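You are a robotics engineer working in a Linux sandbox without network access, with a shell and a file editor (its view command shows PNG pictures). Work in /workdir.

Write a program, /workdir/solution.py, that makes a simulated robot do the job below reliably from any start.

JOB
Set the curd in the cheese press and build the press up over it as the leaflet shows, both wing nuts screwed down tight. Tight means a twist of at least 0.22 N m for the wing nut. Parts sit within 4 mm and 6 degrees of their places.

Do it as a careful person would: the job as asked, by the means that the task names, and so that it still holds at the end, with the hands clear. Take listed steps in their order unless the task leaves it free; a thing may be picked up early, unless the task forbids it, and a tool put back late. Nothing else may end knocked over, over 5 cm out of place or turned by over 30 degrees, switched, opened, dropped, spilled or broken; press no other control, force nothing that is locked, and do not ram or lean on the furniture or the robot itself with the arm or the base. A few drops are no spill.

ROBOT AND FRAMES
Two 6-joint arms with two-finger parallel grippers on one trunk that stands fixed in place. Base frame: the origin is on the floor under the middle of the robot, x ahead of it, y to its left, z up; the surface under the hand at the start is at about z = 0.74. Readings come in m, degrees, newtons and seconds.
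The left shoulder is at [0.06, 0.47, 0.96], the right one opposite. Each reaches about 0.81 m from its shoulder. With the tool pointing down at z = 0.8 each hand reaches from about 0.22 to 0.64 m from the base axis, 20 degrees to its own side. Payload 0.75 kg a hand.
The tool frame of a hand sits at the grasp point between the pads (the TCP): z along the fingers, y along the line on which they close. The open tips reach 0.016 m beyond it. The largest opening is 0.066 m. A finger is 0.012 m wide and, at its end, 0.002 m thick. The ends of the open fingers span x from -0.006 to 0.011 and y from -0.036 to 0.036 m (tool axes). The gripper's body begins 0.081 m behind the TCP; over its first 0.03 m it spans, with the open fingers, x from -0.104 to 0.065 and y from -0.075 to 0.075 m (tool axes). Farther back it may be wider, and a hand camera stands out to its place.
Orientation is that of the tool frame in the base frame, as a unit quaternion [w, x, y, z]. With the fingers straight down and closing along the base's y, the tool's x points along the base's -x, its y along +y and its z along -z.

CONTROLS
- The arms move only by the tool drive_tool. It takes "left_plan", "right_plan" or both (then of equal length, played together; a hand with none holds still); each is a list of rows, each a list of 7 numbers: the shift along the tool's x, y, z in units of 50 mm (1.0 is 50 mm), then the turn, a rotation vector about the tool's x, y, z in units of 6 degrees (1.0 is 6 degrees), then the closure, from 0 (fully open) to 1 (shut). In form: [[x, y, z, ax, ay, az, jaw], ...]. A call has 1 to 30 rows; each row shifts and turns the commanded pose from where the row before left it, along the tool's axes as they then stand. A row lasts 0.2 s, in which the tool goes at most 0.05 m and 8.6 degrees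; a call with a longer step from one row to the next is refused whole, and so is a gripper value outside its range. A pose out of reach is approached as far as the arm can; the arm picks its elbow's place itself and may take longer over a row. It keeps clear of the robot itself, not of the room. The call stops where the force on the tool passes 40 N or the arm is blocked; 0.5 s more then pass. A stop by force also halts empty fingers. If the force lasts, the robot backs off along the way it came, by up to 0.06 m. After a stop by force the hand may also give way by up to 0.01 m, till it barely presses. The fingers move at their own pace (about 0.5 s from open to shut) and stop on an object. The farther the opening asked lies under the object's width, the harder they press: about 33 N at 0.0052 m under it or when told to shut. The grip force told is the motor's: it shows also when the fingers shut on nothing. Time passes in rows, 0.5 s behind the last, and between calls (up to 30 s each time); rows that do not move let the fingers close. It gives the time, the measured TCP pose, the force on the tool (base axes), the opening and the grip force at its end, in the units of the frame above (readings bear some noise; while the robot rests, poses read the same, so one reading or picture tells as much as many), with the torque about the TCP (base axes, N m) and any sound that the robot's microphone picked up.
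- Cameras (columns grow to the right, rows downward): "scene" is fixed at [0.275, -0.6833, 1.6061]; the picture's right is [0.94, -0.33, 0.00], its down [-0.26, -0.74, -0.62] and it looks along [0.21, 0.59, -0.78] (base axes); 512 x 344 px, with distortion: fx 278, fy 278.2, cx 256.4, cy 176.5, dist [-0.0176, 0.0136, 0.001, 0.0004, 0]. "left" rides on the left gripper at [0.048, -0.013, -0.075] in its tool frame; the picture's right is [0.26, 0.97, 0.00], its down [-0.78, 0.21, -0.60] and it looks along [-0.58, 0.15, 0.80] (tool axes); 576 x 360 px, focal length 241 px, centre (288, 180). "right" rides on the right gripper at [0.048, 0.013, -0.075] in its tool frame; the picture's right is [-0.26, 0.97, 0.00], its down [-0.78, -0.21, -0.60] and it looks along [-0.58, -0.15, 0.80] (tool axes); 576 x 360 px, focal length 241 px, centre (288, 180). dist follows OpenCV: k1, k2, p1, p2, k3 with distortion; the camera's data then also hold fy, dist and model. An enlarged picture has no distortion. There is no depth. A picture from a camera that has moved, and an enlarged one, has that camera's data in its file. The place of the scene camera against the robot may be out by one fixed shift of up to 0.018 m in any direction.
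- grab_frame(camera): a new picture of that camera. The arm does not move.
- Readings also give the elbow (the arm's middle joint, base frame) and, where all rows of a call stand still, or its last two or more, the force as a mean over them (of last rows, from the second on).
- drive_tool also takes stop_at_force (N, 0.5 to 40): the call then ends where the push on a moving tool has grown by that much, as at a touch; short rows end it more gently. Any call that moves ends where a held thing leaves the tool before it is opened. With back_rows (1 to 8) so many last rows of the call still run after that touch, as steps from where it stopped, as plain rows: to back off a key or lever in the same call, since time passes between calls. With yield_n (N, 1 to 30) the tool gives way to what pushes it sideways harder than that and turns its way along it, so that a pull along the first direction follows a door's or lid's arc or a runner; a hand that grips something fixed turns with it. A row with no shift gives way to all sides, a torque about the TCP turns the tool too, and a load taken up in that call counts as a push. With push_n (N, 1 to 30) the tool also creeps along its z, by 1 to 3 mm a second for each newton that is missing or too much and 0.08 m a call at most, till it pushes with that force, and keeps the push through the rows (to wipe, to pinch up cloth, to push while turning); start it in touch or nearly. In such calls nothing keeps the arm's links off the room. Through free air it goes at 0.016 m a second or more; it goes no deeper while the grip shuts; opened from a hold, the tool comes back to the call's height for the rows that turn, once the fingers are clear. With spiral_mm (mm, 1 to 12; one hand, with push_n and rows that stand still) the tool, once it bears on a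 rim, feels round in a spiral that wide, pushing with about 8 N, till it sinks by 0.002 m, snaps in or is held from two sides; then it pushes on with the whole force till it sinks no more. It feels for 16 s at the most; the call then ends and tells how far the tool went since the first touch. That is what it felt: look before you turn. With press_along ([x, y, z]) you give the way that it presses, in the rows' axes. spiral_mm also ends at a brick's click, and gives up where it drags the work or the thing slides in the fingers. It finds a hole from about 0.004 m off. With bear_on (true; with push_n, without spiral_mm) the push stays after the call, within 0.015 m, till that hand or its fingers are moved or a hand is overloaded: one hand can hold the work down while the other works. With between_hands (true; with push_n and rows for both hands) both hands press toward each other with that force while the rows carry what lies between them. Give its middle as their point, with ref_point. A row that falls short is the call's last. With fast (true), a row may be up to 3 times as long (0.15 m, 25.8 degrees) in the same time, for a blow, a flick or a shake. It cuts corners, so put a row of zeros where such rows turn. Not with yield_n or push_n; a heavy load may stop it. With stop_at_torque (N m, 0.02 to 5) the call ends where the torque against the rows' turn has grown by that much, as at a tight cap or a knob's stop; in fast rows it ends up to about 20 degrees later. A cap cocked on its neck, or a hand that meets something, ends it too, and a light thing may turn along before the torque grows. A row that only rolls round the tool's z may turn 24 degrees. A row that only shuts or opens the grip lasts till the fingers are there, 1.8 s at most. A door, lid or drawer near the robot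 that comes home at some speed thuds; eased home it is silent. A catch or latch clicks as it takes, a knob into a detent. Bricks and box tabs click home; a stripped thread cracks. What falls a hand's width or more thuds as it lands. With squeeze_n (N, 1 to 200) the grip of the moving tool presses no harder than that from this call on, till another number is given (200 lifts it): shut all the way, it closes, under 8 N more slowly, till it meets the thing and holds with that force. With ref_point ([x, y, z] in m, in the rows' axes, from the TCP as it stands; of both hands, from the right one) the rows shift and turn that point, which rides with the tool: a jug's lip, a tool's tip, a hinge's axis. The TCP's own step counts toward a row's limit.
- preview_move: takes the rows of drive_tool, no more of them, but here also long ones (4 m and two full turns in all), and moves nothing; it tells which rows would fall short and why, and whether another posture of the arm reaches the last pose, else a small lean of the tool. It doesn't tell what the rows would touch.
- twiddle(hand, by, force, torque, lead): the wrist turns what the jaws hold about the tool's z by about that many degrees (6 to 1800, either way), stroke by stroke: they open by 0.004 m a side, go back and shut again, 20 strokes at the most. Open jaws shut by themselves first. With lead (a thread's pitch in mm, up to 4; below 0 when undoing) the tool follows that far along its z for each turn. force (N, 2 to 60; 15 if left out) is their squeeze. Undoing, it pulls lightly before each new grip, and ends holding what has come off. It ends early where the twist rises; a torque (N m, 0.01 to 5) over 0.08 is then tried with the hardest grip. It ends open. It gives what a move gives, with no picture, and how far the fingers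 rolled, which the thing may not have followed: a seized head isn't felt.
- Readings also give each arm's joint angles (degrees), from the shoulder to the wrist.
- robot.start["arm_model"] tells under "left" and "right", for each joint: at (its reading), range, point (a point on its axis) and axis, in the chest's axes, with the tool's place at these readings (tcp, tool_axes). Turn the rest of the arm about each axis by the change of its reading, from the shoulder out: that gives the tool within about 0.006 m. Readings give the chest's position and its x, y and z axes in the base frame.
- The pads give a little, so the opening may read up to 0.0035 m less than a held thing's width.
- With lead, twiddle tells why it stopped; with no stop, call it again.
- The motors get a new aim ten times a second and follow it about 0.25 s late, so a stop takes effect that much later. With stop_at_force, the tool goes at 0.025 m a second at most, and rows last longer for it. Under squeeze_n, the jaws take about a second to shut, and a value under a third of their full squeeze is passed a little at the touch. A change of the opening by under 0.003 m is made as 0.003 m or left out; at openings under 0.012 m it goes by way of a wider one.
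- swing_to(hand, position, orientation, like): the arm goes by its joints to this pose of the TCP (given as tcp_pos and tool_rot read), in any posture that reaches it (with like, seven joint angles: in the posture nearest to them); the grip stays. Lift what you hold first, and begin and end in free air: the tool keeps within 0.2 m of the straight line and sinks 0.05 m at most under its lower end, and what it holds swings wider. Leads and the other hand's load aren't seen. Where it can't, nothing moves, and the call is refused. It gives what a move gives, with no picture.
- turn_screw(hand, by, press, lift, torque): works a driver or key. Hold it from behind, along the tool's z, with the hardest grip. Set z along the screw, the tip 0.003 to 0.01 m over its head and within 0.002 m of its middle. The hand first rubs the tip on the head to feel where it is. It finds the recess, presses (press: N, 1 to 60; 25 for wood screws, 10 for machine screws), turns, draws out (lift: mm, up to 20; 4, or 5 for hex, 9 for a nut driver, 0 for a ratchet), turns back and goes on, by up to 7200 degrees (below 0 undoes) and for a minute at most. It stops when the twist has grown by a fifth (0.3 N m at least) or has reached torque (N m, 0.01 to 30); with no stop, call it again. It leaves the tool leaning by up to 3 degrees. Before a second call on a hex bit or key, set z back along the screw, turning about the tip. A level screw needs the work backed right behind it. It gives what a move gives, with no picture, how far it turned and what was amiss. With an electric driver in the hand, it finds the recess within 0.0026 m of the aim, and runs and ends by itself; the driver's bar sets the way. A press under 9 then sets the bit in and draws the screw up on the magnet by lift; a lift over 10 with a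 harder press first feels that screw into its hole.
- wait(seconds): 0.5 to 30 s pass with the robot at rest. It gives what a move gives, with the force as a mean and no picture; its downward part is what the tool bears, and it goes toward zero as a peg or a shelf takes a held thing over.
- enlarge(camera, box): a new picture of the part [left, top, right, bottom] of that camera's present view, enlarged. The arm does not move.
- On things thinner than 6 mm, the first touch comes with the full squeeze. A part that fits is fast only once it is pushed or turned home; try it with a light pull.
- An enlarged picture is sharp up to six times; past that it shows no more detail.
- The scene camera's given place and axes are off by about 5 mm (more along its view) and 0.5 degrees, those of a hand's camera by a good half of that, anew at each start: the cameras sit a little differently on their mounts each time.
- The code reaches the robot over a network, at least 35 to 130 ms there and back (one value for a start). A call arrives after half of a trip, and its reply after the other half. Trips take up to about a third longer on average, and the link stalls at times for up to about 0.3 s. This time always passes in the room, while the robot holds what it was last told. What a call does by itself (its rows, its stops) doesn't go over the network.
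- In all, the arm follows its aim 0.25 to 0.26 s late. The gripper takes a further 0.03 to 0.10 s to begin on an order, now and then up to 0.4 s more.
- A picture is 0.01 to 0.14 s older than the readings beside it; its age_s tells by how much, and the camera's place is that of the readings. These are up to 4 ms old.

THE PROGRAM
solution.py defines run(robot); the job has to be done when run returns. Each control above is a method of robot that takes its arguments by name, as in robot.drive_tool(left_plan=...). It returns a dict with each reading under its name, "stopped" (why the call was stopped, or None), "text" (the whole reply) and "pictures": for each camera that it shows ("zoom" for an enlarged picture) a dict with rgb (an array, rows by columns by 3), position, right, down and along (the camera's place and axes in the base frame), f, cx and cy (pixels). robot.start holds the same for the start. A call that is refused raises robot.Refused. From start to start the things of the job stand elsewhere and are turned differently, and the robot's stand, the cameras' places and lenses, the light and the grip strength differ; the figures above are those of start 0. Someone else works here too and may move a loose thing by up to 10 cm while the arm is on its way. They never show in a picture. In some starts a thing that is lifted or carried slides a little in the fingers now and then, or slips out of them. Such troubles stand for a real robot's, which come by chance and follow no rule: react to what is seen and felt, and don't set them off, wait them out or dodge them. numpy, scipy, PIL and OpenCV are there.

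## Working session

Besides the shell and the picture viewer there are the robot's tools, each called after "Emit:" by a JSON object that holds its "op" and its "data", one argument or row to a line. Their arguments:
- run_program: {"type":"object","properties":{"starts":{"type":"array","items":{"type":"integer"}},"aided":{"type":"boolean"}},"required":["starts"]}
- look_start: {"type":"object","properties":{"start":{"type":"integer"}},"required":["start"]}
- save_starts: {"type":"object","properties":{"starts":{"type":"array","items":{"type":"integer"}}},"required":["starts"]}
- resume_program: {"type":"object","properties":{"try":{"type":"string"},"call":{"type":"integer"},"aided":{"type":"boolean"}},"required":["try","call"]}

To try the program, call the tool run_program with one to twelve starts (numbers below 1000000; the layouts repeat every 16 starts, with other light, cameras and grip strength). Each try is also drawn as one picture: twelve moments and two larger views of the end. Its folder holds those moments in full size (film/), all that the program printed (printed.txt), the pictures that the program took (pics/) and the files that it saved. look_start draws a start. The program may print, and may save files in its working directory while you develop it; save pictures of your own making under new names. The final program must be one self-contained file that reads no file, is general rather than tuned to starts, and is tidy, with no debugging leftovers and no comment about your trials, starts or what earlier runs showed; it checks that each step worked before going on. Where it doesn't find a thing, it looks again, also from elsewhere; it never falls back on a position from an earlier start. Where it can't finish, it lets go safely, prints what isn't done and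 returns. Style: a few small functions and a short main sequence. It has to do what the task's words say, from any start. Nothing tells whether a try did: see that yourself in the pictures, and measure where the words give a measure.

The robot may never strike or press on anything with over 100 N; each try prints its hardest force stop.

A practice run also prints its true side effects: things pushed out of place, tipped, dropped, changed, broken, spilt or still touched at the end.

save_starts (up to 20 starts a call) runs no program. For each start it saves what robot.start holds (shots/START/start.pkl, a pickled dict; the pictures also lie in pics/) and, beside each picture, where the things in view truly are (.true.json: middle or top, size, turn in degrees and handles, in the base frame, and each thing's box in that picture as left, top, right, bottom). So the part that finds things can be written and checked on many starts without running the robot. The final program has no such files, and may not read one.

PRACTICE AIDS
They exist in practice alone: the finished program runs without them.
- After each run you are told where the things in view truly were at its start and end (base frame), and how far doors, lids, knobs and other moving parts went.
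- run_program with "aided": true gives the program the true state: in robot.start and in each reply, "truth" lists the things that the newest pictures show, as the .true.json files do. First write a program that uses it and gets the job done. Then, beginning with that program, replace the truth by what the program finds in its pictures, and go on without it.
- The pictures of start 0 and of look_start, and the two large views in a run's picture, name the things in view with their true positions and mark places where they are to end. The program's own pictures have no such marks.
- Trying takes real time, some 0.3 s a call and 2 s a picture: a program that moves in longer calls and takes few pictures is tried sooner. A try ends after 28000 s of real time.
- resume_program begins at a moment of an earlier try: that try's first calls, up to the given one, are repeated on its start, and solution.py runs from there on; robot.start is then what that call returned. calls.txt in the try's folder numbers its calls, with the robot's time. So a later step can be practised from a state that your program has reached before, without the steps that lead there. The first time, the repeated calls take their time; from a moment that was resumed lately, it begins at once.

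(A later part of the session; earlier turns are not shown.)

```bash
cd /workdir; cat src/g_plan.py src/h_move.py
```

```text
# ---------------------------------------------------------------- the scene, and ways through it

TABLE_END, BACK, LIFT, REGRIP = 0.635, 0.05, 0.035, 3
# How far back from a pose the hand needs room. As the arm is soft, its fingertips may come to rest on what a part lies on.
APPROACH, EXACTLY, NEARLY = (0.003, BACK / 2, BACK), (0,), (0.006,)


def arm_balls(arm, angles, openings, load=None):
    """For some postures: middles and radii of balls that fill the hand, the forearm and the hand's load."""
    balls, poses = hand_balls(arm.side), links(arm.shoulder, angles)
    if load:
        points = apply(load[1], skin_points(load[0].kind))
        balls = np.r_[balls, np.c_[points, np.zeros((len(points), 2))]]
    hand = balls[:, :3] + np.reshape(openings, (-1, 1, 1)) * balls[:, 4:] * Y
    hand = hand @ np.swapaxes(poses[5][:, :3, :3], 1, 2) + poses[5][:, None, :3, 3]
    forearm = poses[2][:, None, :3, 3] - np.linspace(0, FOREARM, 7)[:, None] * poses[2][:, None, :3, 2]
    return np.concatenate([hand, forearm], 1), np.r_[balls[:, 3], [38 * MM] * 7]


def gaps(middles, radii, things):
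    """For each set of balls, the least distance to the things and the table's ends (0.05 m at most)."""
    gap = np.minimum(TABLE_END - abs(middles[..., 1]) - radii, 0.05)
    for thing in things:
        local = apply(inverse(thing.pose), middles)
        low, high = bounds(thing.solids)
        near = ((local > low - 0.09) & (local < high + 0.09)).all(-1)
        for solid in thing.solids if near.any() else ():
            gap[near] = np.minimum(gap[near], solid.distance(local[near]) - np.broadcast_to(radii + thing.margin, gap.shape)[near])
    return gap.min(-1)


def strain(angles):
    """How awkward postures are: 0 for easy ones, infinite for those that will not do."""
    _, shoulder, elbow, roll, pitch, spin = np.moveaxis(angles, -1, 0)
    room = np.stack([shoulder + 60, 79 - shoulder, elbow - 14, 155 - elbow, 110 - abs(roll), pitch - 12, 122 - pitch,
                     168 - abs(spin)], -1)
    cost = (np.maximum(1 - room / 15, 0) ** 2).sum(-1) + np.maximum(1.5 - elbow / 28, 0) ** 2 + (abs(roll) + abs(spin) / 3) / 300
    return np.where(room.min(-1) > 0, cost, np.inf)


def room(arm, angles, things):
    """For some postures: how far the arm and its load keep from the things and the arm's floor."""
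    middles, radii = arm_balls(arm, angles, arm.opening, arm.load)
    things = [STAND, *without(things, arm.load and arm.load[0])]
    return np.minimum(gaps(middles, radii, things), (middles[..., 2] - radii).min(-1) - arm.floor)


def route(arm, goal, things, margin):
    """Corners (joint angles) of a way to the goal that keeps the margin wherever its ends allow, or None."""
    def clear(start, end):
        path = in_steps(arm.shoulder, [start, end], 0.012)
        away = length(links(arm.shoulder, path)[-1][:, None, :3, 3] - ends[:, :3, 3])
        return (room(arm, path, things) > np.minimum((room_at_ends - 3 * MM + 0.15 * away).min(1), margin)).all()

    ends = links(arm.shoulder, np.array([arm.angles, goal]))[-1]
    room_at_ends = room(arm, np.array([arm.angles, goal]), things)
    shifts = [*np.outer(np.arange(0.04, 0.33, 0.04), Z), *CHANCE.uniform((-0.15, -0.15, 0), (0.1, 0.15, 0.35), (40, 3))]
    stops = angles_for(arm.shoulder, np.array([arm.rest, *(shift(*by) @ end for end in ends for by in shifts)]))
    stops[:, 2] = np.maximum(stops[:, 2], 16)
    stops = np.r_[stops, (stops[0] + stops[1::3]) / 2]
    stops = np.r_[[arm.angles, goal], stops[np.isfinite(strain(stops)) & (room(arm, stops, things) > margin)]]
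    costs, checked = length((stops[:, None] - stops) * [1, 1, 0.7, 0.3, 0.3, 0.1]) + 5, set()
    for _ in range(250):
        before, way = csgraph.dijkstra(costs, indices=0, return_predecessors=True)[1], [1]
        while way[0] > 0:
            way.insert(0, before[way[0]])
        if way[0] < 0:
            break
        blocked = next((leg for leg in zip(way, way[1:]) if leg not in checked and not clear(*stops[list(leg)])), None)
        if blocked is None:
            return stops[way[1:]]
        checked.update(itertools.takewhile(lambda leg: leg != blocked, zip(way, way[1:])))
        costs[blocked] = np.inf
    return None


# ---------------------------------------------------------------- grips

# The tool's pose in a part's frame, the part's width between the fingers, the opening to come with, and a drawback.
Grip = collections.namedtuple("Grip", "pose width opening drawback")


def leaning(point, depth, width, most, drawback=0.0, frame=np.eye(4), easiest=0):
    """Grips that shut along the frame's y on a point that lies depth behind the tips (mm), at leans up to the most."""
    return [Grip(shift(*np.array(point) * MM) @ frame @ turn(Y, 180 + lean) @ shift(-3.7 * MM, 0, (depth - 16) * MM),
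                 width * MM, (width + (8 if width == 41 else 12)) * MM, drawback + ((lean - easiest) / 45) ** 2)
            for lean in range(-most, most + 1, 10)]


GRIPS = {"dish": [grip for y in (-68.2, 68.2) for grip in leaning((0, y, 16), 8, 3.7, 60)],
         "hoop": [grip for y in (-47, 47) for grip in leaning((0, y, 65), 9, 4, 70)],
         "follower": leaning((0, 0, 22), 6, 20, 60),
         "block": leaning((0, 0, 35), 9, 43, 70),
         "bar": [grip for x in (-50, -25, 0, 25, 50) for skew in (0, -10, 10)
                 for grip in leaning((x, 0, 10.5), 6, 34, 10 if skew else 50, abs(x) / 50 + abs(skew) / 5, turn(X, skew))],
         "spring": leaning((0, 0, 28), 7, 18, 90, easiest=20),
         "washer": [*leaning((0, 0, 1.5), 4, 26, 50), *leaning((0, 0, 1.5), 1.5, 26, 30, 1.5)],
         "nut": [*leaning((0, 0, 15.5), 4, 41, 140), *leaning((0, 0, 15.5), 1.5, 41, 140, 2),
                 *(grip for spin in (90, -90) for skew in (0, -25, 25)
                   for grip in leaning((5.5, 0, 5.5), 3.5, 11, 50, 2 + abs(skew) / 10, turn(X, skew) @ turn(Y, 90) @ turn(Z, spin)))]}


SPRING_FLIP = shift(0, 0, 40 * MM) @ turn(X, 180)


def look_alikes(kind, pose):
    """The poses in which a part fills the same space. On its way down a rod, a nut may be turned any way."""
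    fixed = kind == "bar" or kind == "nut" and pose[2, 3] < TABLE + 0.19
    spins = [turn(Z, angle) for angle in range(0, 360, 180 if fixed else 15)]
    flips = [np.eye(4)] + [SPRING_FLIP] * (kind == "spring")
    return np.array([pose @ flip @ spin for flip in flips for spin in spins])


def tool_costs(arm, tools, openings, backs, rise, things):
    """How awkward tool poses are, if the hand needs room at some distances back along its axis, and to go up by rise."""
    angles = angles_for(arm.shoulder, np.array([*(tools @ shift(0, 0, -back) for back in backs),
                                                *(shift(0, 0, rise * part) @ tools for part in (0.5, 1))]))
    costs = strain(angles).max(0) + np.where((np.ptp(angles, axis=0).max(-1) < 70) & (abs(tools[..., 2, 1]) < 0.6), 0, np.inf)
    fit = np.isfinite(costs)
    if fit.any():
        middles, radii = arm_balls(arm, angles[:, fit].reshape(-1, 6), np.tile(np.broadcast_to(openings, fit.shape)[fit], len(angles)))
        gap = gaps(middles, radii, [STAND, *things]).reshape(len(angles), -1).min(0)
        above = (middles[..., 2] - radii).min(-1)[:len(gap)] - TABLE
        costs[fit] += np.where((gap > 0.5 * MM) & (above > -1.5 * MM), 2 * np.exp(-abs(gap) / (5 * MM)), np.inf)
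        costs[fit] += np.maximum(1 - above / MM, 0) + 5 * tools[fit][:, 2, 1] ** 2
    return costs


def holding_costs(arm, kind, pose, backs, rise, things, grips):
    """For each grip and each way to hold a part with it at the pose: how awkward that is, and the tool's pose."""
    tools = look_alikes(kind, pose) @ np.array([grip.pose for grip in grips])[:, None]
    costs = tool_costs(arm, tools, [[grip.opening] for grip in grips], backs, rise, things)
    if kind == "washer" and 0.012 < pose[2, 3] - TABLE < 0.02:  # Shut across its corners, the fingers would pinch the holder.
        board = next(thing for thing in things if thing.kind == "board")
        across = abs((tools[..., :3, 1] @ board.pose[:3, :2]).prod(-1))
        costs += np.where(across < 0.37, 3 * across, np.inf)
    return costs, tools


def resting_places(kind, things, lean=None):
    """Poses on free spots of the table, where a part can be gripped anew: as it lies still, or else at the lean."""
    spots = np.array(list(itertools.product(np.arange(0.24, 0.58, 0.02), np.arange(-0.5, 0.51, 0.02), [TABLE])))
    stances = [turn(Z, yaw) for yaw in range(0, 180, 30 if kind in ("bar", "nut") else 180)]
    stances += [resting(kind, yaw, lean or 90) for yaw in range(0, 360, 45) if lean or kind in ("nut", "spring")]
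    places = []
    for stance in stances:
        points = spots[:, None] + apply(stance, outer_points(kind)[::1 + len(outer_points(kind)) // 40])
        free = spots[(gaps(points, 0, things) > 25 * MM) & (points[..., 0].min(1) > 0.22)]
        for home in [(0.3, 0), (0.36, -0.3), (0.36, 0.3), (0.3, 0), (0.3, 0), (0.5, -0.45)] * (1 if len(stances) > 1 else 3):
            if len(free):
                places.append(shift(*free[length(free[:, :2] - home).argmin()]) @ stance)
                free = free[length(free[:, :2] - places[-1][:2, 3]) > 0.06]
    return places


def lift_for(thing, things):
    """How far a part has to go straight up to be free of the press."""
    rises, press = np.arange(LIFT, 0.2, 0.01), [other for other in without(things, thing) if other.fitted]
    return rises[np.argmax(gaps(apply(thing.pose, skin_points(thing.kind)) + rises[:, None, None] * Z, 0, press) > 0.015)]


def costs_at(arms, kind, pose, backs, rise, things):
    """For each arm and grip: how awkward it is to hold a part at the pose."""
    return np.concatenate([holding_costs(arm, kind, pose, backs, rise, things, GRIPS[kind])[0].min(1) for arm in arms])


def next_move(arms, thing, goal, rise, things, tries=0):
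    """The first of the easiest moves that bring a part to the goal: the arm, its grip and the stopover, if there is one.
    The more tries there have been, the more the choice is left to chance."""
    kind, grips, others = thing.kind, GRIPS[thing.kind], without(things, thing)
    out_of_sight = [max(10 * np.sign(arm.shoulder[1]) * grip.pose[1, 3], 0) for arm in arms for grip in grips]
    drawbacks = np.tile([grip.drawback for grip in grips], len(arms)) + out_of_sight + CHANCE.uniform(0, tries / 3, len(out_of_sight))
    askew = np.tile([np.inf if abs(grip.pose[2, 1]) > 0.01 else 0 for grip in grips], len(arms))
    first = costs_at(arms, kind, thing.pose, APPROACH, lift_for(thing, things), things)
    places, costs = [goal], [2.5 * costs_at(arms, kind, goal, EXACTLY, rise, others) + askew]
    if (first + drawbacks + costs[0]).min() > REGRIP + 2:
        places += resting_places(kind, others)
        costs += [costs_at(arms, kind, pose, APPROACH, LIFT, others) for pose in places[1:]]
    costs, to_go = np.array(costs), np.r_[0, np.full(len(places) - 1, np.inf)]
    for _ in range(3):
        to_go[1:] = (costs[1:] + drawbacks + (costs + to_go[:, None]).min(0)).min(1) + REGRIP + tries / 2
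    totals = first + drawbacks + costs + to_go[:, None]
    if not np.isfinite(totals.min()):
        return None
    place, choice = np.unravel_index(totals.argmin(), totals.shape)
    return arms[choice // len(grips)], grips[choice % len(grips)], places[place] if place else None


# ---------------------------------------------------------------- moving and looking

class Bench:
    """The arms and all that is known to stand on the table."""

    def __init__(self, robot):
        self.robot, self.arms, self.things, self.base = robot, [Arm(robot, side) for side in SHOULDERS], [], None
        self.tries = collections.Counter()

    def other(self, arm):
        return self.arms[1 - self.arms.index(arm)]

    def around(self, arm):
        return self.things + self.other(arm).body()

    def all(self, kind):
        return [thing for thing in self.things if thing.kind == kind]

    def keep_above(self, height):
        """Has the arms travel above whatever may stand unseen, up to this height over the table."""
        for arm in self.arms:
            arm.floor = TABLE + height

    def move_press(self, pose):
        """Notes a new pose of the base, and so of all that is fitted to it."""
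        motion = on_table(pose) @ inverse(self.base.pose)
        for thing in self.things:
            if thing.fitted:
                thing.pose = motion @ thing.pose


def on_table(pose):
    return shift(*place_of(pose)[:2], TABLE) @ turn(Z, heading(pose))


def travel(bench, arm, poses):
    """Takes the tool to the first of the poses that has a clear way, the slower the narrower that is. Gives that pose."""
    for pose, margin in itertools.product(poses, (0.03, 0.017, 0.009)):
        way = route(arm, angles_for(arm.shoulder, pose), bench.around(arm), margin)
        if way is not None:
            if not arm.drive(np.repeat(way, 2, axis=0), 1.2 * margin):
                raise Trouble(f"the {arm.side} arm was stopped on its way")
            return pose
    raise Trouble(f"the {arm.side} arm found no clear way")


def raise_hand(arm, rise):
    arm.drive(angles_for(arm.shoulder, np.array([shift(0, 0, part) @ arm.pose for part in np.linspace(0, rise, 6)[1:]])), 0.02)


def park(bench, arm):
    if length(place_of(arm.rest - arm.pose)) > 0.03:
        travel(bench, arm, [arm.rest])


def go(bench, arm, poses):
    """Travels when the other arm has made room."""
    park(bench, bench.other(arm))
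    return travel(bench, arm, poses)


def vantages(arm, points, things, distances, slopes, count):
    """Tool poses, unlike each other, from which the camera sees most of the points past the things.
    It looks down on them from within the given distances and slopes (degrees)."""
    tries = 4000
    slope, compass = np.radians(CHANCE.uniform((slopes[0], 0), (slopes[1], 360), (tries, 2))).T
    along = -np.c_[np.cos(slope) * np.cos(compass), np.cos(slope) * np.sin(compass), np.sin(slope)]
    right, away = unit(np.cross(along, CHANCE.normal(size=(tries, 3)))), CHANCE.uniform(*distances, tries)
    cameras = np.tile(np.eye(4), (tries, 1, 1))
    cameras[:, :3] = np.stack([right, np.cross(along, right), along, points.mean(0) - along * away[:, None]], -1)
    tools = cameras @ inverse(camera_mount(arm.side) @ turn(X, 14))
    angles = angles_for(arm.shoulder, tools)
    costs, chosen = strain(angles) + 2 * away + np.maximum(abs(angles[:, 0]) - 50, 0) / 15, []
    fit = np.flatnonzero(np.isfinite(costs))
    if len(fit):
        covered = screened(things, np.tile(points, (len(fit), 1)), np.repeat(cameras[fit, :3, 3], len(points), 0), MM)
        costs[fit] += np.where(room(arm, angles[fit], things) > 0.04, 6 * covered.reshape(len(fit), -1).mean(1), np.inf)
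    while len(chosen) < count and np.isfinite(costs.min()):
        chosen.append(costs.argmin())
        costs += np.exp(-length((angles - angles[chosen[-1]]) / 120) ** 2) + 4 * np.exp(-2 * length(along - along[chosen[-1]]) ** 2)
    return tools[chosen]


def nearest_arm(bench, point):
    return min(bench.arms, key=lambda arm: length(arm.shoulder - point))


def look(bench, arm, points):
    """An enlarged view of the points."""
    view = arm.view(points)
    view.screens += [STAND, *bench.around(arm)]
    return view


def visit(bench, arm, tools):
    """Takes an empty hand to a vantage, and its fingers out of the camera's way."""
    go(bench, arm, tools)
    if arm.opening < 0.05:
        arm.grip(0.066)


def views_of(bench, *things, margin=0.02):
    """Close views of each of the things from two sides. The first of them is seen best."""
    first, views = things[0], []
    arm, near = nearest_arm(bench, place_of(first.pose)), 0.16 + 0.5 * length(np.subtract(*bounds(first.solids)))
    tools = vantages(arm, points_on(first), without(bench.around(arm), first), (near, near + 0.25), (35, 85), 6)
    for side in (1, 0):
        visit(bench, arm, tools[side::2])
        views += [look(bench, arm, corners_of(thing, margin)) for thing in things[::-1]]
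    return views


# ---------------------------------------------------------------- taking and setting down

def tools_for(bench, arm, thing, pose, backs, rise, grip):
    """The easiest tool poses that have a part in the grip at the pose."""
    around = bench.things if pose is thing.pose else without(bench.things, thing)
    (costs,), (tools,) = holding_costs(arm, thing.kind, pose, backs, rise, around, [grip])
    return tools[np.argsort(costs)[:min(np.isfinite(costs).sum(), 5)]]


def present_grip(arm):
    return Grip(inverse(arm.load[1]), arm.opening, arm.opening + 0.011, 0)


def right_side_up(arm):
    """Takes a spring that is held upside down to be the right way up."""
    thing, held = arm.load
    if thing.pose[2, 2] < -0.9:
        thing.pose, arm.load = thing.pose @ SPRING_FLIP, (thing, held @ SPRING_FLIP)


def carry(bench, arm, pose, depth, rise):
    """Brings the load to rise above a pose or a look-alike of it, in which it can go on down by the depth. Gives that pose."""
    tools = tools_for(bench, arm, arm.load[0], shift(0, 0, -depth) @ pose, NEARLY, depth + rise, present_grip(arm))
    tool = go(bench, arm, shift(0, 0, depth + rise) @ tools)
    right_side_up(arm)
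    pose = shift(0, 0, -rise) @ tool @ arm.load[1]
    look_at_load(bench, arm, 1.5, (0, -10, 10))
    return pose


def short_of(thing, tool, back):
    """The tool's pose so far before the one at a part: back along the fingers, but straight above a curved wall."""
    return shift(0, 0, back) @ tool if thing.kind in ("dish", "hoop") else tool @ shift(0, 0, -back)


def come_near(bench, arm, thing, tools):
    """Brings the hand just short of one of the tool poses at a part, looking at the part on the way. Gives the corrected pose."""
    tool = short_of(thing, go(bench, arm, short_of(thing, tools, BACK)), -BACK)
    for back in (0.02, 0.012):
        score, pose = locate(thing, [thing.pose], [look(bench, arm, corners_of(thing, 0.012))], spread_of(3, 0.7, 0.5, 4))
        if score < 0.8 * LEAST_MATCH[thing.kind]:
            raise lost(thing)
        if thing.kind not in ("bar", "nut"):
            pose = pose @ turn(Z, -step_between(np.eye(4), inverse(thing.pose) @ pose)[5])
        tool, thing.pose = pose @ inverse(thing.pose) @ tool, pose
        arm.settle(short_of(thing, tool, back), 1.5 * MM)
    return tool


def take(bench, arm, thing, grip):
    """Grips a part."""
    arm.grip(grip.opening)
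    tool = come_near(bench, arm, thing, tools_for(bench, arm, thing, thing.pose, APPROACH, lift_for(thing, bench.things), grip))
    if not arm.glide([short_of(thing, tool, -MM)], 0.003, learn=0) and length(place_of(tool - arm.pose)) > 6 * MM:
        raise lost(thing, "cannot be reached")
    off = step_between(np.eye(4), inverse(tool) @ arm.pose) * [1, 0, 1, 0, 1, 0]
    arm.grip(0, squeeze_n=200)
    if not max(grip.width - 5 * MM, 0.8 * MM) < arm.opening < grip.width + 2 * MM:
        let_go(arm, grip.opening, LIFT)
        raise lost(thing, "was missed by the fingers")
    arm.load = thing, inverse(grip.pose @ nudged(np.eye(4), off))
    thing.pose = arm.pose @ arm.load[1]


def lift(bench, arm):
    """Lifts the load clear of what it lay on."""
    thing, goal = arm.load[0], shift(0, 0, lift_for(arm.load[0], bench.things) + 0.005) @ arm.pose
    if not any(arm.glide([goal]) and place_of(goal - arm.pose)[2] < 0.012 for _ in range(3)):
        let_go(arm, present_grip(arm).opening, LIFT)
        raise lost(thing, "does not come free")


def let_go(arm, opening, rise):
    arm.load = None
    arm.grip(opening)
    raise_hand(arm, rise)


def set_down(bench, arm, pose):
    """Puts the load on the table."""
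    thing, pose = arm.load[0], carry(bench, arm, pose, 0, LIFT)
    arm.settle(shift(0, 0, 6 * MM) @ pose @ inverse(arm.load[1]), 1.5 * MM)
    arm.glide([pose @ inverse(arm.load[1])], 0.003, learn=0)
    let_go(arm, present_grip(arm).opening, LIFT)
    thing.pose = pose


def look_at_load(bench, arm, slip, swings=(0,)):
    """Measures how the part has shifted (by about slip, in mm), swung or slid down between the fingers. Gives its match."""
    thing, axes, pads = arm.load[0], arm.pose[:3, :3], arm.pose @ shift(0.0037, 0, 0.012)
    shifts, spins = axes * [slip, 0.4, slip] * MM, axes * [1, 5, 1]
    spread = np.block([[shifts, np.cross(np.radians(spins.T), place_of(thing.pose - pads)).T], [0 * spins, spins]])
    guesses = [shift(0, 0, -sunk * slip * MM) @ pads @ turn(Y, swing) @ inverse(pads) @ thing.pose
               for sunk in (0, 2.5, 5) for swing in swings]
    score, pose = locate(thing, guesses, [look(bench, arm, corners_of(thing, 0.01))], spread)
    if score > 0.25:
        thing.pose, arm.load = pose, (thing, inverse(arm.pose) @ pose)
    return score
```

```bash
cd /workdir; cat src/h_survey.py src/z_main.py
```

```text
# ---------------------------------------------------------------- finding the things

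COUNTS = {"board": 1, "dish": 1, "hoop": 1, "follower": 1, "bar": 2, "block": 1, "washer": 2, "spring": 2, "nut": 2}
SMALL = ("washer", "spring", "nut")
LEAST_MATCH = collections.defaultdict(lambda: 0.45, base=0.35, leaflet=0.35, board=0.35, bar=0.55, spring=0.29, nut=0.36)
BEYOND_DOUBT = 1.33  # times the least match
TILES = np.array([(x, y, TABLE) for y in np.arange(-0.5, 0.51, 0.2) for x in (0.28, 0.46, 0.63)])
TILE = np.array(list(itertools.product((-0.15, 0, 0.15), (-0.15, 0, 0.15), [0.03])))
PARTS_HEIGHT, TALLEST, ATTEMPTS = 0.08, 0.27, 8


def may_rest(thing, things):
    """Whether the thing is clear of the others, and lies on the table or on one of them."""
    lowered = apply(thing.pose, np.r_[skin_points(thing.kind), [0 * Z]]) - 5 * MM * Z
    borne = lowered[:, 2].min() < TABLE + MM or gaps(lowered, 0, things) < MM
    apart = all(length(middle_of(thing) - middle_of(other)) > 12 * MM for other in things if other.kind != "base")
    return borne and apart and gaps(apply(thing.pose, outer_points(thing.kind)), 0, things) > -3.5 * MM


def settled(thing, things):
    """The likeliest pose of a thing that was seen at about this one: level if it nearly is, and just touching what bears it."""
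    if thing.kind == "board":
        return on_table(thing.pose)
    pose = shift(*place_of(thing.pose)) @ turn(Z, heading(thing.pose)) if thing.kind in SMALL and tilt(thing.pose) < 13 else thing.pose
    rises = np.arange(6, -6.1, -0.5) * MM
    points = apply(pose, skin_points(thing.kind)) + rises[:, None, None] * Z
    first_touch = np.argmax(np.minimum(gaps(points, 0, things), points[..., 2].min(1) - TABLE) < 0.25 * MM)
    return shift(0, 0, rises[first_touch]) @ pose if first_touch and thing.kind in SMALL else pose


def pick_out(mosaic, kind, things, count, odd=False):
    """What may be things of the kind, beside the known ones, with their matches: the best first."""
    heights, found, guesses = levels(things, mosaic.area) if kind in COUNTS and kind != "board" else [TABLE], [], []
    for index, family in enumerate(stances(kind, odd)):
        poses = [pose for height in heights for pose in mosaic.candidates(kind, family, height, 150)]
        fitting = ((score, index > 0, Thing(kind, pose)) for score, pose in best(poses, len(poses)) if may_rest(Thing(kind, pose), things))
        guesses += itertools.islice(fitting, 2 if odd and index else count)
    for _, leaning, thing in [guess for group in (False, True) for guess in best([guess for guess in guesses if guess[1] == group], count)]:
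        shares, views = zip(*best([(view.shows(points_on(thing)).mean(), view) for view in mosaic.views], 4))
        score, thing.pose = locate(thing, [thing.pose], views, spread_of(mosaic.pitch / MM, 1 + odd, 8 if leaning else 3, 5), 2)
        found.append((score * min(shares[0] / 0.7, 1) * may_rest(thing, things), thing))
    return best(found, count)


def close_finds(bench, thing, kinds):
    """What things of the kinds seem to lie at about a thing's place, from close up, and how many times their least match they have."""
    size = length(np.subtract(*bounds(thing.solids)))
    others = [other for other in without(bench.things, thing) if not (thing.fitted and other.fitted)]
    views = [view.of(thing) for view in views_of(bench, thing, margin=0.02 + 0.05 * size)]
    mosaic = Mosaic(views, corners_of(thing, 0.04 + 0.2 * size), max(1.2 * MM, size / 150))
    score, pose = locate(thing, [thing.pose], views, spread_of(4, 2, 5, 6))
    fits = [(score, Thing(thing.kind, pose)), *(fit for kind in kinds for fit in pick_out(mosaic, kind, others, 5, odd=True))]
    for _, other in fits:
        other.pose = settled(other, others)
    return [((score - 3 * max(length(middle_of(other) - middle_of(thing)) - size, 0)) / LEAST_MATCH[other.kind], other) for score, other in fits]


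def examine(bench, thing):
    """Measures a known thing from close up, though it may have been shifted or lie otherwise. Tells whether it is there."""
    clearness, seen = best(close_finds(bench, thing, [thing.kind]))[0]
    if clearness > 1 and thing is bench.base:
        bench.move_press(seen.pose if abs(step_between(thing.pose, seen.pose)[5]) < 90 else seen.pose @ turn(Z, 180))
    elif clearness > 1:
        thing.pose = seen.pose
    return clearness > 1


def scene_view(bench, points):
    picture, camera = bench.robot.grab_frame(camera="scene")["pictures"]["scene"], np.eye(4)
    camera[:3] = np.transpose([picture[name] for name in ("right", "down", "along", "position")])
    view = enlarged(bench.robot, "scene", camera, picture["f"], np.array(picture["rgb"].shape[1::-1]), points)
    view.screens = [STAND, *bench.arms[0].body(), *bench.arms[1].body()]
    return view


def overviews(bench):
    """Views of the whole table: by turns the scene camera's, and a hand's from high above."""
    points = np.array(list(itertools.product((0.25, 0.5, 0.8), (-0.55, 0, 0.25), (TABLE, TABLE + TALLEST))))
    for arm in 3 * bench.arms:
        yield scene_view(bench, points)
        go(bench, arm, vantages(arm, points, [], (0.45, 0.7), (40, 85), 3))
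        yield look(bench, arm, points)


def spot_leaflet(views, middle, reach, pitch):
    """The score and the pose, within reach of the middle, with which the four sides of the leaflet's face best suit the views."""
    face, steps, fits = SHAPES["leaflet"][0].corners[[0, 3, 5, 2]], np.arange(-reach, reach, pitch), []
    points, spots = np.linspace(face, np.roll(face, 1, 0), 18, axis=1), middle + list(itertools.product(steps[abs(steps) < 0.25], steps, [0]))
    masks = [view.shows(view.eye + 0.9 * view.ray(view.pixels()), 4).astype(np.float32) for view in views]
    for stance in (turn(Z, yaw) for yaw in range(-120, -59, 2)):
        total = count = 0
        for view, mask in zip(views, masks):
            pixels, blur = view.project(spots[:, None, None] + apply(stance, points)), 0.6 * pitch * view.focal / length(view.eye - middle)
            seen, normals = sample(mask, pixels), unit(pixels[:, :, -1:] - pixels[:, :, :1])[..., ::-1] * [1, -1]
            total, count = total + view.agreement(pixels, normals, blur) * seen, count + seen
        scores = np.sqrt(np.maximum((total / np.maximum(count, 1)).mean(-1), 0)).mean(-1) ** 2
        fits.append((scores.max(), shift(*spots[scores.argmax()]) @ stance))
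    return best(fits)[0]


def find_tall_things(bench):
    """Finds the press's base and the leaflet roughly. The more views there have been, the less clear the best of them need be."""
    bases, leaflets = [], []
    for count, view in enumerate(overviews(bench)):
        leaflets.append(spot_leaflet([view], np.array([0.7, 0, TABLE]), 0.6, 0.008))
        leaflet_match, pose = best(leaflets)[0]
        leaflet = Thing("leaflet", shift(-0.025) @ pose)
        bases += pick_out(Mosaic([view], TABLE_TOP, 5 * MM), "base", [leaflet], 12)
        base_match, base = best([(score * may_rest(base, [leaflet]), base) for score, base in bases])[0]
        if min(base_match, leaflet_match) > 0.36 - 0.01 * count:
            bench.things, bench.base, base.pose, base.fitted = [base, leaflet], base, on_table(base.pose), True
            return
    raise Trouble("the press's base or the leaflet is not to be found")


def measure_leaflet(bench):
    """Measures the leaflet from close up. Till then it is taken to stand somewhat nearer than it seemed."""
    leaflet = bench.all("leaflet")[0]
    views = [view.of(leaflet) for _ in range(2) for view in views_of(bench, leaflet, margin=0.06)]
    score, pose = spot_leaflet(views, place_of(leaflet.pose) + 0.025 * X, 0.08, 0.004)
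    if score < LEAST_MATCH["leaflet"]:
        raise Trouble("the leaflet is not where it seemed")
    leaflet.pose = pose


def missing(bench):
    return [kind for kind, count in COUNTS.items() if len(bench.all(kind)) < count]


def tile_view(bench, spot):
    arm = nearest_arm(bench, spot)
    visit(bench, arm, vantages(arm, spot + TILE, bench.around(arm), (0.3, 0.45), (50, 90), 3))
    return look(bench, arm, spot + TILE)


def leads(bench, mosaic, kind):
    """What may be a missing thing: by its shape, or for a small one by any sign that something lies there."""
    fits = [thing for score, thing in pick_out(mosaic, kind, bench.things, 14)[:5] if score > 0.75 * LEAST_MATCH[kind]]
    yield from fits[:2]
    if kind in SMALL:
        for _, spot in itertools.islice(busy_spots(mosaic.views, bench.things), 6):
            yield Thing("nut", shift(*spot - 8 * MM * Z))
    yield from fits[2:]


def adopt(bench, views, finds, least):
    """Takes the finds that are clear enough for missing things, the clearest first."""
    for clearness, thing in best(finds, len(finds)):
        if clearness > least and thing.kind in missing(bench) and may_rest(thing, bench.things):
            bench.things.append(thing)
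            for view in views:
                view.screens.append(thing)


def survey(bench, *rounds, hunches=()):
    """Looks at the hunches and then at rounds of spots until all parts are found, and follows up each lead from close up.
    Doubtful finds count only in the last rounds."""
    views, finds, tried = [], [], []
    bench.keep_above(PARTS_HEIGHT)
    for thing in (thing for thing in hunches if thing.kind in missing(bench)):
        finds += close_finds(bench, thing, [thing.kind])
        adopt(bench, views, finds, BEYOND_DOUBT)
    for index, spots in enumerate(rounds):
        if not missing(bench) or not len(spots):
            continue
        views += [tile_view(bench, spot) for spot in spots]
        mosaic = Mosaic(views, TABLE_TOP, 2 * MM)
        for kind in (kind for kind in COUNTS if kind in missing(bench)):
            kinds = SMALL if kind in SMALL else [kind]
            for thing in itertools.takewhile(lambda _: kind in missing(bench), leads(bench, mosaic, kind)):
                new = not any(kind in others and length(middle_of(thing) - spot) < 0.015 for others, spot in tried)
                if new and gaps(middle_of(thing)[None], 0, bench.things) > 0:
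                    tried.append((kinds, middle_of(thing)))
                    finds += close_finds(bench, thing, kinds)
                    adopt(bench, views, finds, BEYOND_DOUBT)
        adopt(bench, views, finds, min(1 + 0.12 * (len(rounds) - 1 - index), BEYOND_DOUBT))
    if missing(bench):
        raise Trouble(f"a {missing(bench)[0]} is not to be found")
    bench.keep_above(0)


def measure_arm(bench, arm):
    """Calibrates an arm and its camera on its own fingers and on the press's base."""
    base, count = bench.base, 0
    for opening in (0.04, 0.05, 0.066):
        arm.grip(opening)
        view = arm.view(apply(arm.pose, np.array(list(itertools.product((-15, 15), (-50, 50), (-10, 30)))) * MM))
        score, pose, knowledge = sight_fingers(view, arm.pose, arm.opening)
        if score > 0.35:
            note_sighting(arm, view, pose, knowledge, False)
    for tool in vantages(arm, points_on(base), bench.around(arm), (0.27, 0.45), (35, 85), 16):
        if count < 10:
            go(bench, arm, [tool, arm.pose])
            view = look(bench, arm, corners_of(base, 0.04 if count < 2 else 0.01)).of(base)
            score, pose, knowledge = sight_base(view, base.pose, 7 if count < 3 else 3)
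            if score > 0.48:
                note_sighting(arm, view, pose, knowledge, True)
                base.pose, count = calibrate([other for other in bench.arms if other.sightings], base.pose), count + 1
    if count < 5:
        raise Trouble(f"the {arm.side} camera does not find the base")


# ---------------------------------------------------------------- the job

def put_aside(bench, arm):
    """Frees a hand: what it holds goes onto the table, and it withdraws."""
    if arm.load:
        thing = arm.load[0]
        raise_hand(arm, lift_for(thing, bench.things))
        for pose in (pose for lean in (None, 30, 60) for pose in resting_places(thing.kind, without(bench.things, thing), lean)):
            if len(tools_for(bench, arm, thing, pose, NEARLY, LIFT, present_grip(arm))):
                set_down(bench, arm, pose)
                thing.lost = not examine(bench, thing)
                return
        raise Trouble(f"there is no room to put the {thing.kind} down")
    if length(place_of(arm.rest - arm.pose)) > 0.03:
        raise_hand(arm, max(min(TABLE + TALLEST + 0.05 - place_of(arm.pose)[2], 0.1), 0))


def withdraw(bench):
    for arm in bench.arms:
        put_aside(bench, arm)
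    for arm in bench.arms:
        park(bench, arm)


def recover(bench):
    """Frees the hands, measures the press again and looks for the parts that have gone astray, nearby first."""
    for arm in bench.arms:
        put_aside(bench, arm)
    places = [place_of(thing.pose) for thing in bench.things if thing.lost and not thing.fitted]
    spots = [np.r_[place[:2], TABLE] for place in places]
    bench.things = [thing for thing in bench.things if thing.fitted or not thing.lost]
    bench.keep_above(PARTS_HEIGHT)
    if not examine(bench, bench.base):
        raise Trouble("the base is not where it was")
    for board in bench.all("board"):
        if any(length(place - middle_of(board)) < 0.2 for place in places):
            examine(bench, board)
    step = STEPS[min(sum(thing.fitted for thing in bench.things), len(STEPS)) - 1]
    hunches = [Thing(step.kind, at_height(bench, step, height)) for height in sorted({step.foot, max(min(step.entry, LEDGE), step.foot)})
               if any(length(place - place_of(at_height(bench, step, step.entry))) < 0.12 for place in places)]
    nearby = [tile for tile in TILES if any(length(tile - spot) < 0.2 for spot in spots)]
    survey(bench, 2 * spots + places, nearby, TILES, TILES, hunches=hunches)


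def persist(bench, action, *arguments, remedy=recover):
    """Does something, and after each mishap tries the remedy and begins again."""
    for attempt in range(ATTEMPTS):
        try:
            if attempt:
                remedy(bench)
            return action(bench, *arguments)
        except Trouble:
            if attempt == ATTEMPTS - 1:
                raise


def get_bearings(bench):
    """Finds the tall things and measures the arms against the press's base."""
    bench.keep_above(TALLEST)
    withdraw(bench)
    find_tall_things(bench)
    bench.keep_above(PARTS_HEIGHT)
    for arm in bench.arms:
        arm.sightings = []
    for arm in bench.arms:
        measure_arm(bench, arm)
    measure_leaflet(bench)


def take_stock(bench):
    persist(bench, get_bearings, remedy=withdraw)
    persist(bench, survey, TILES, TILES)


def run(robot):
    bench, doing = Bench(robot), "finding the parts"
    try:
        take_stock(bench)
        for step in STEPS:
            doing = f"fitting a {step.kind}"
            persist(bench, fit_part, step)
            persist(bench, bring_within_reach)
        doing = "screwing the nuts down"
        for nut in bench.all("nut"):
            persist(bench, run_down, nut)
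        persist(bench, tighten, bench.all("nut"))
    except (Trouble, robot.Refused) as trouble:
        print(f"Not done from {doing} on: {trouble}.")
    for arm in bench.arms:
        try:
            put_aside(bench, arm)
            park(bench, arm)
        except (Trouble, robot.Refused) as trouble:
            print(f"The {arm.side} hand could not withdraw: {trouble}.")
```

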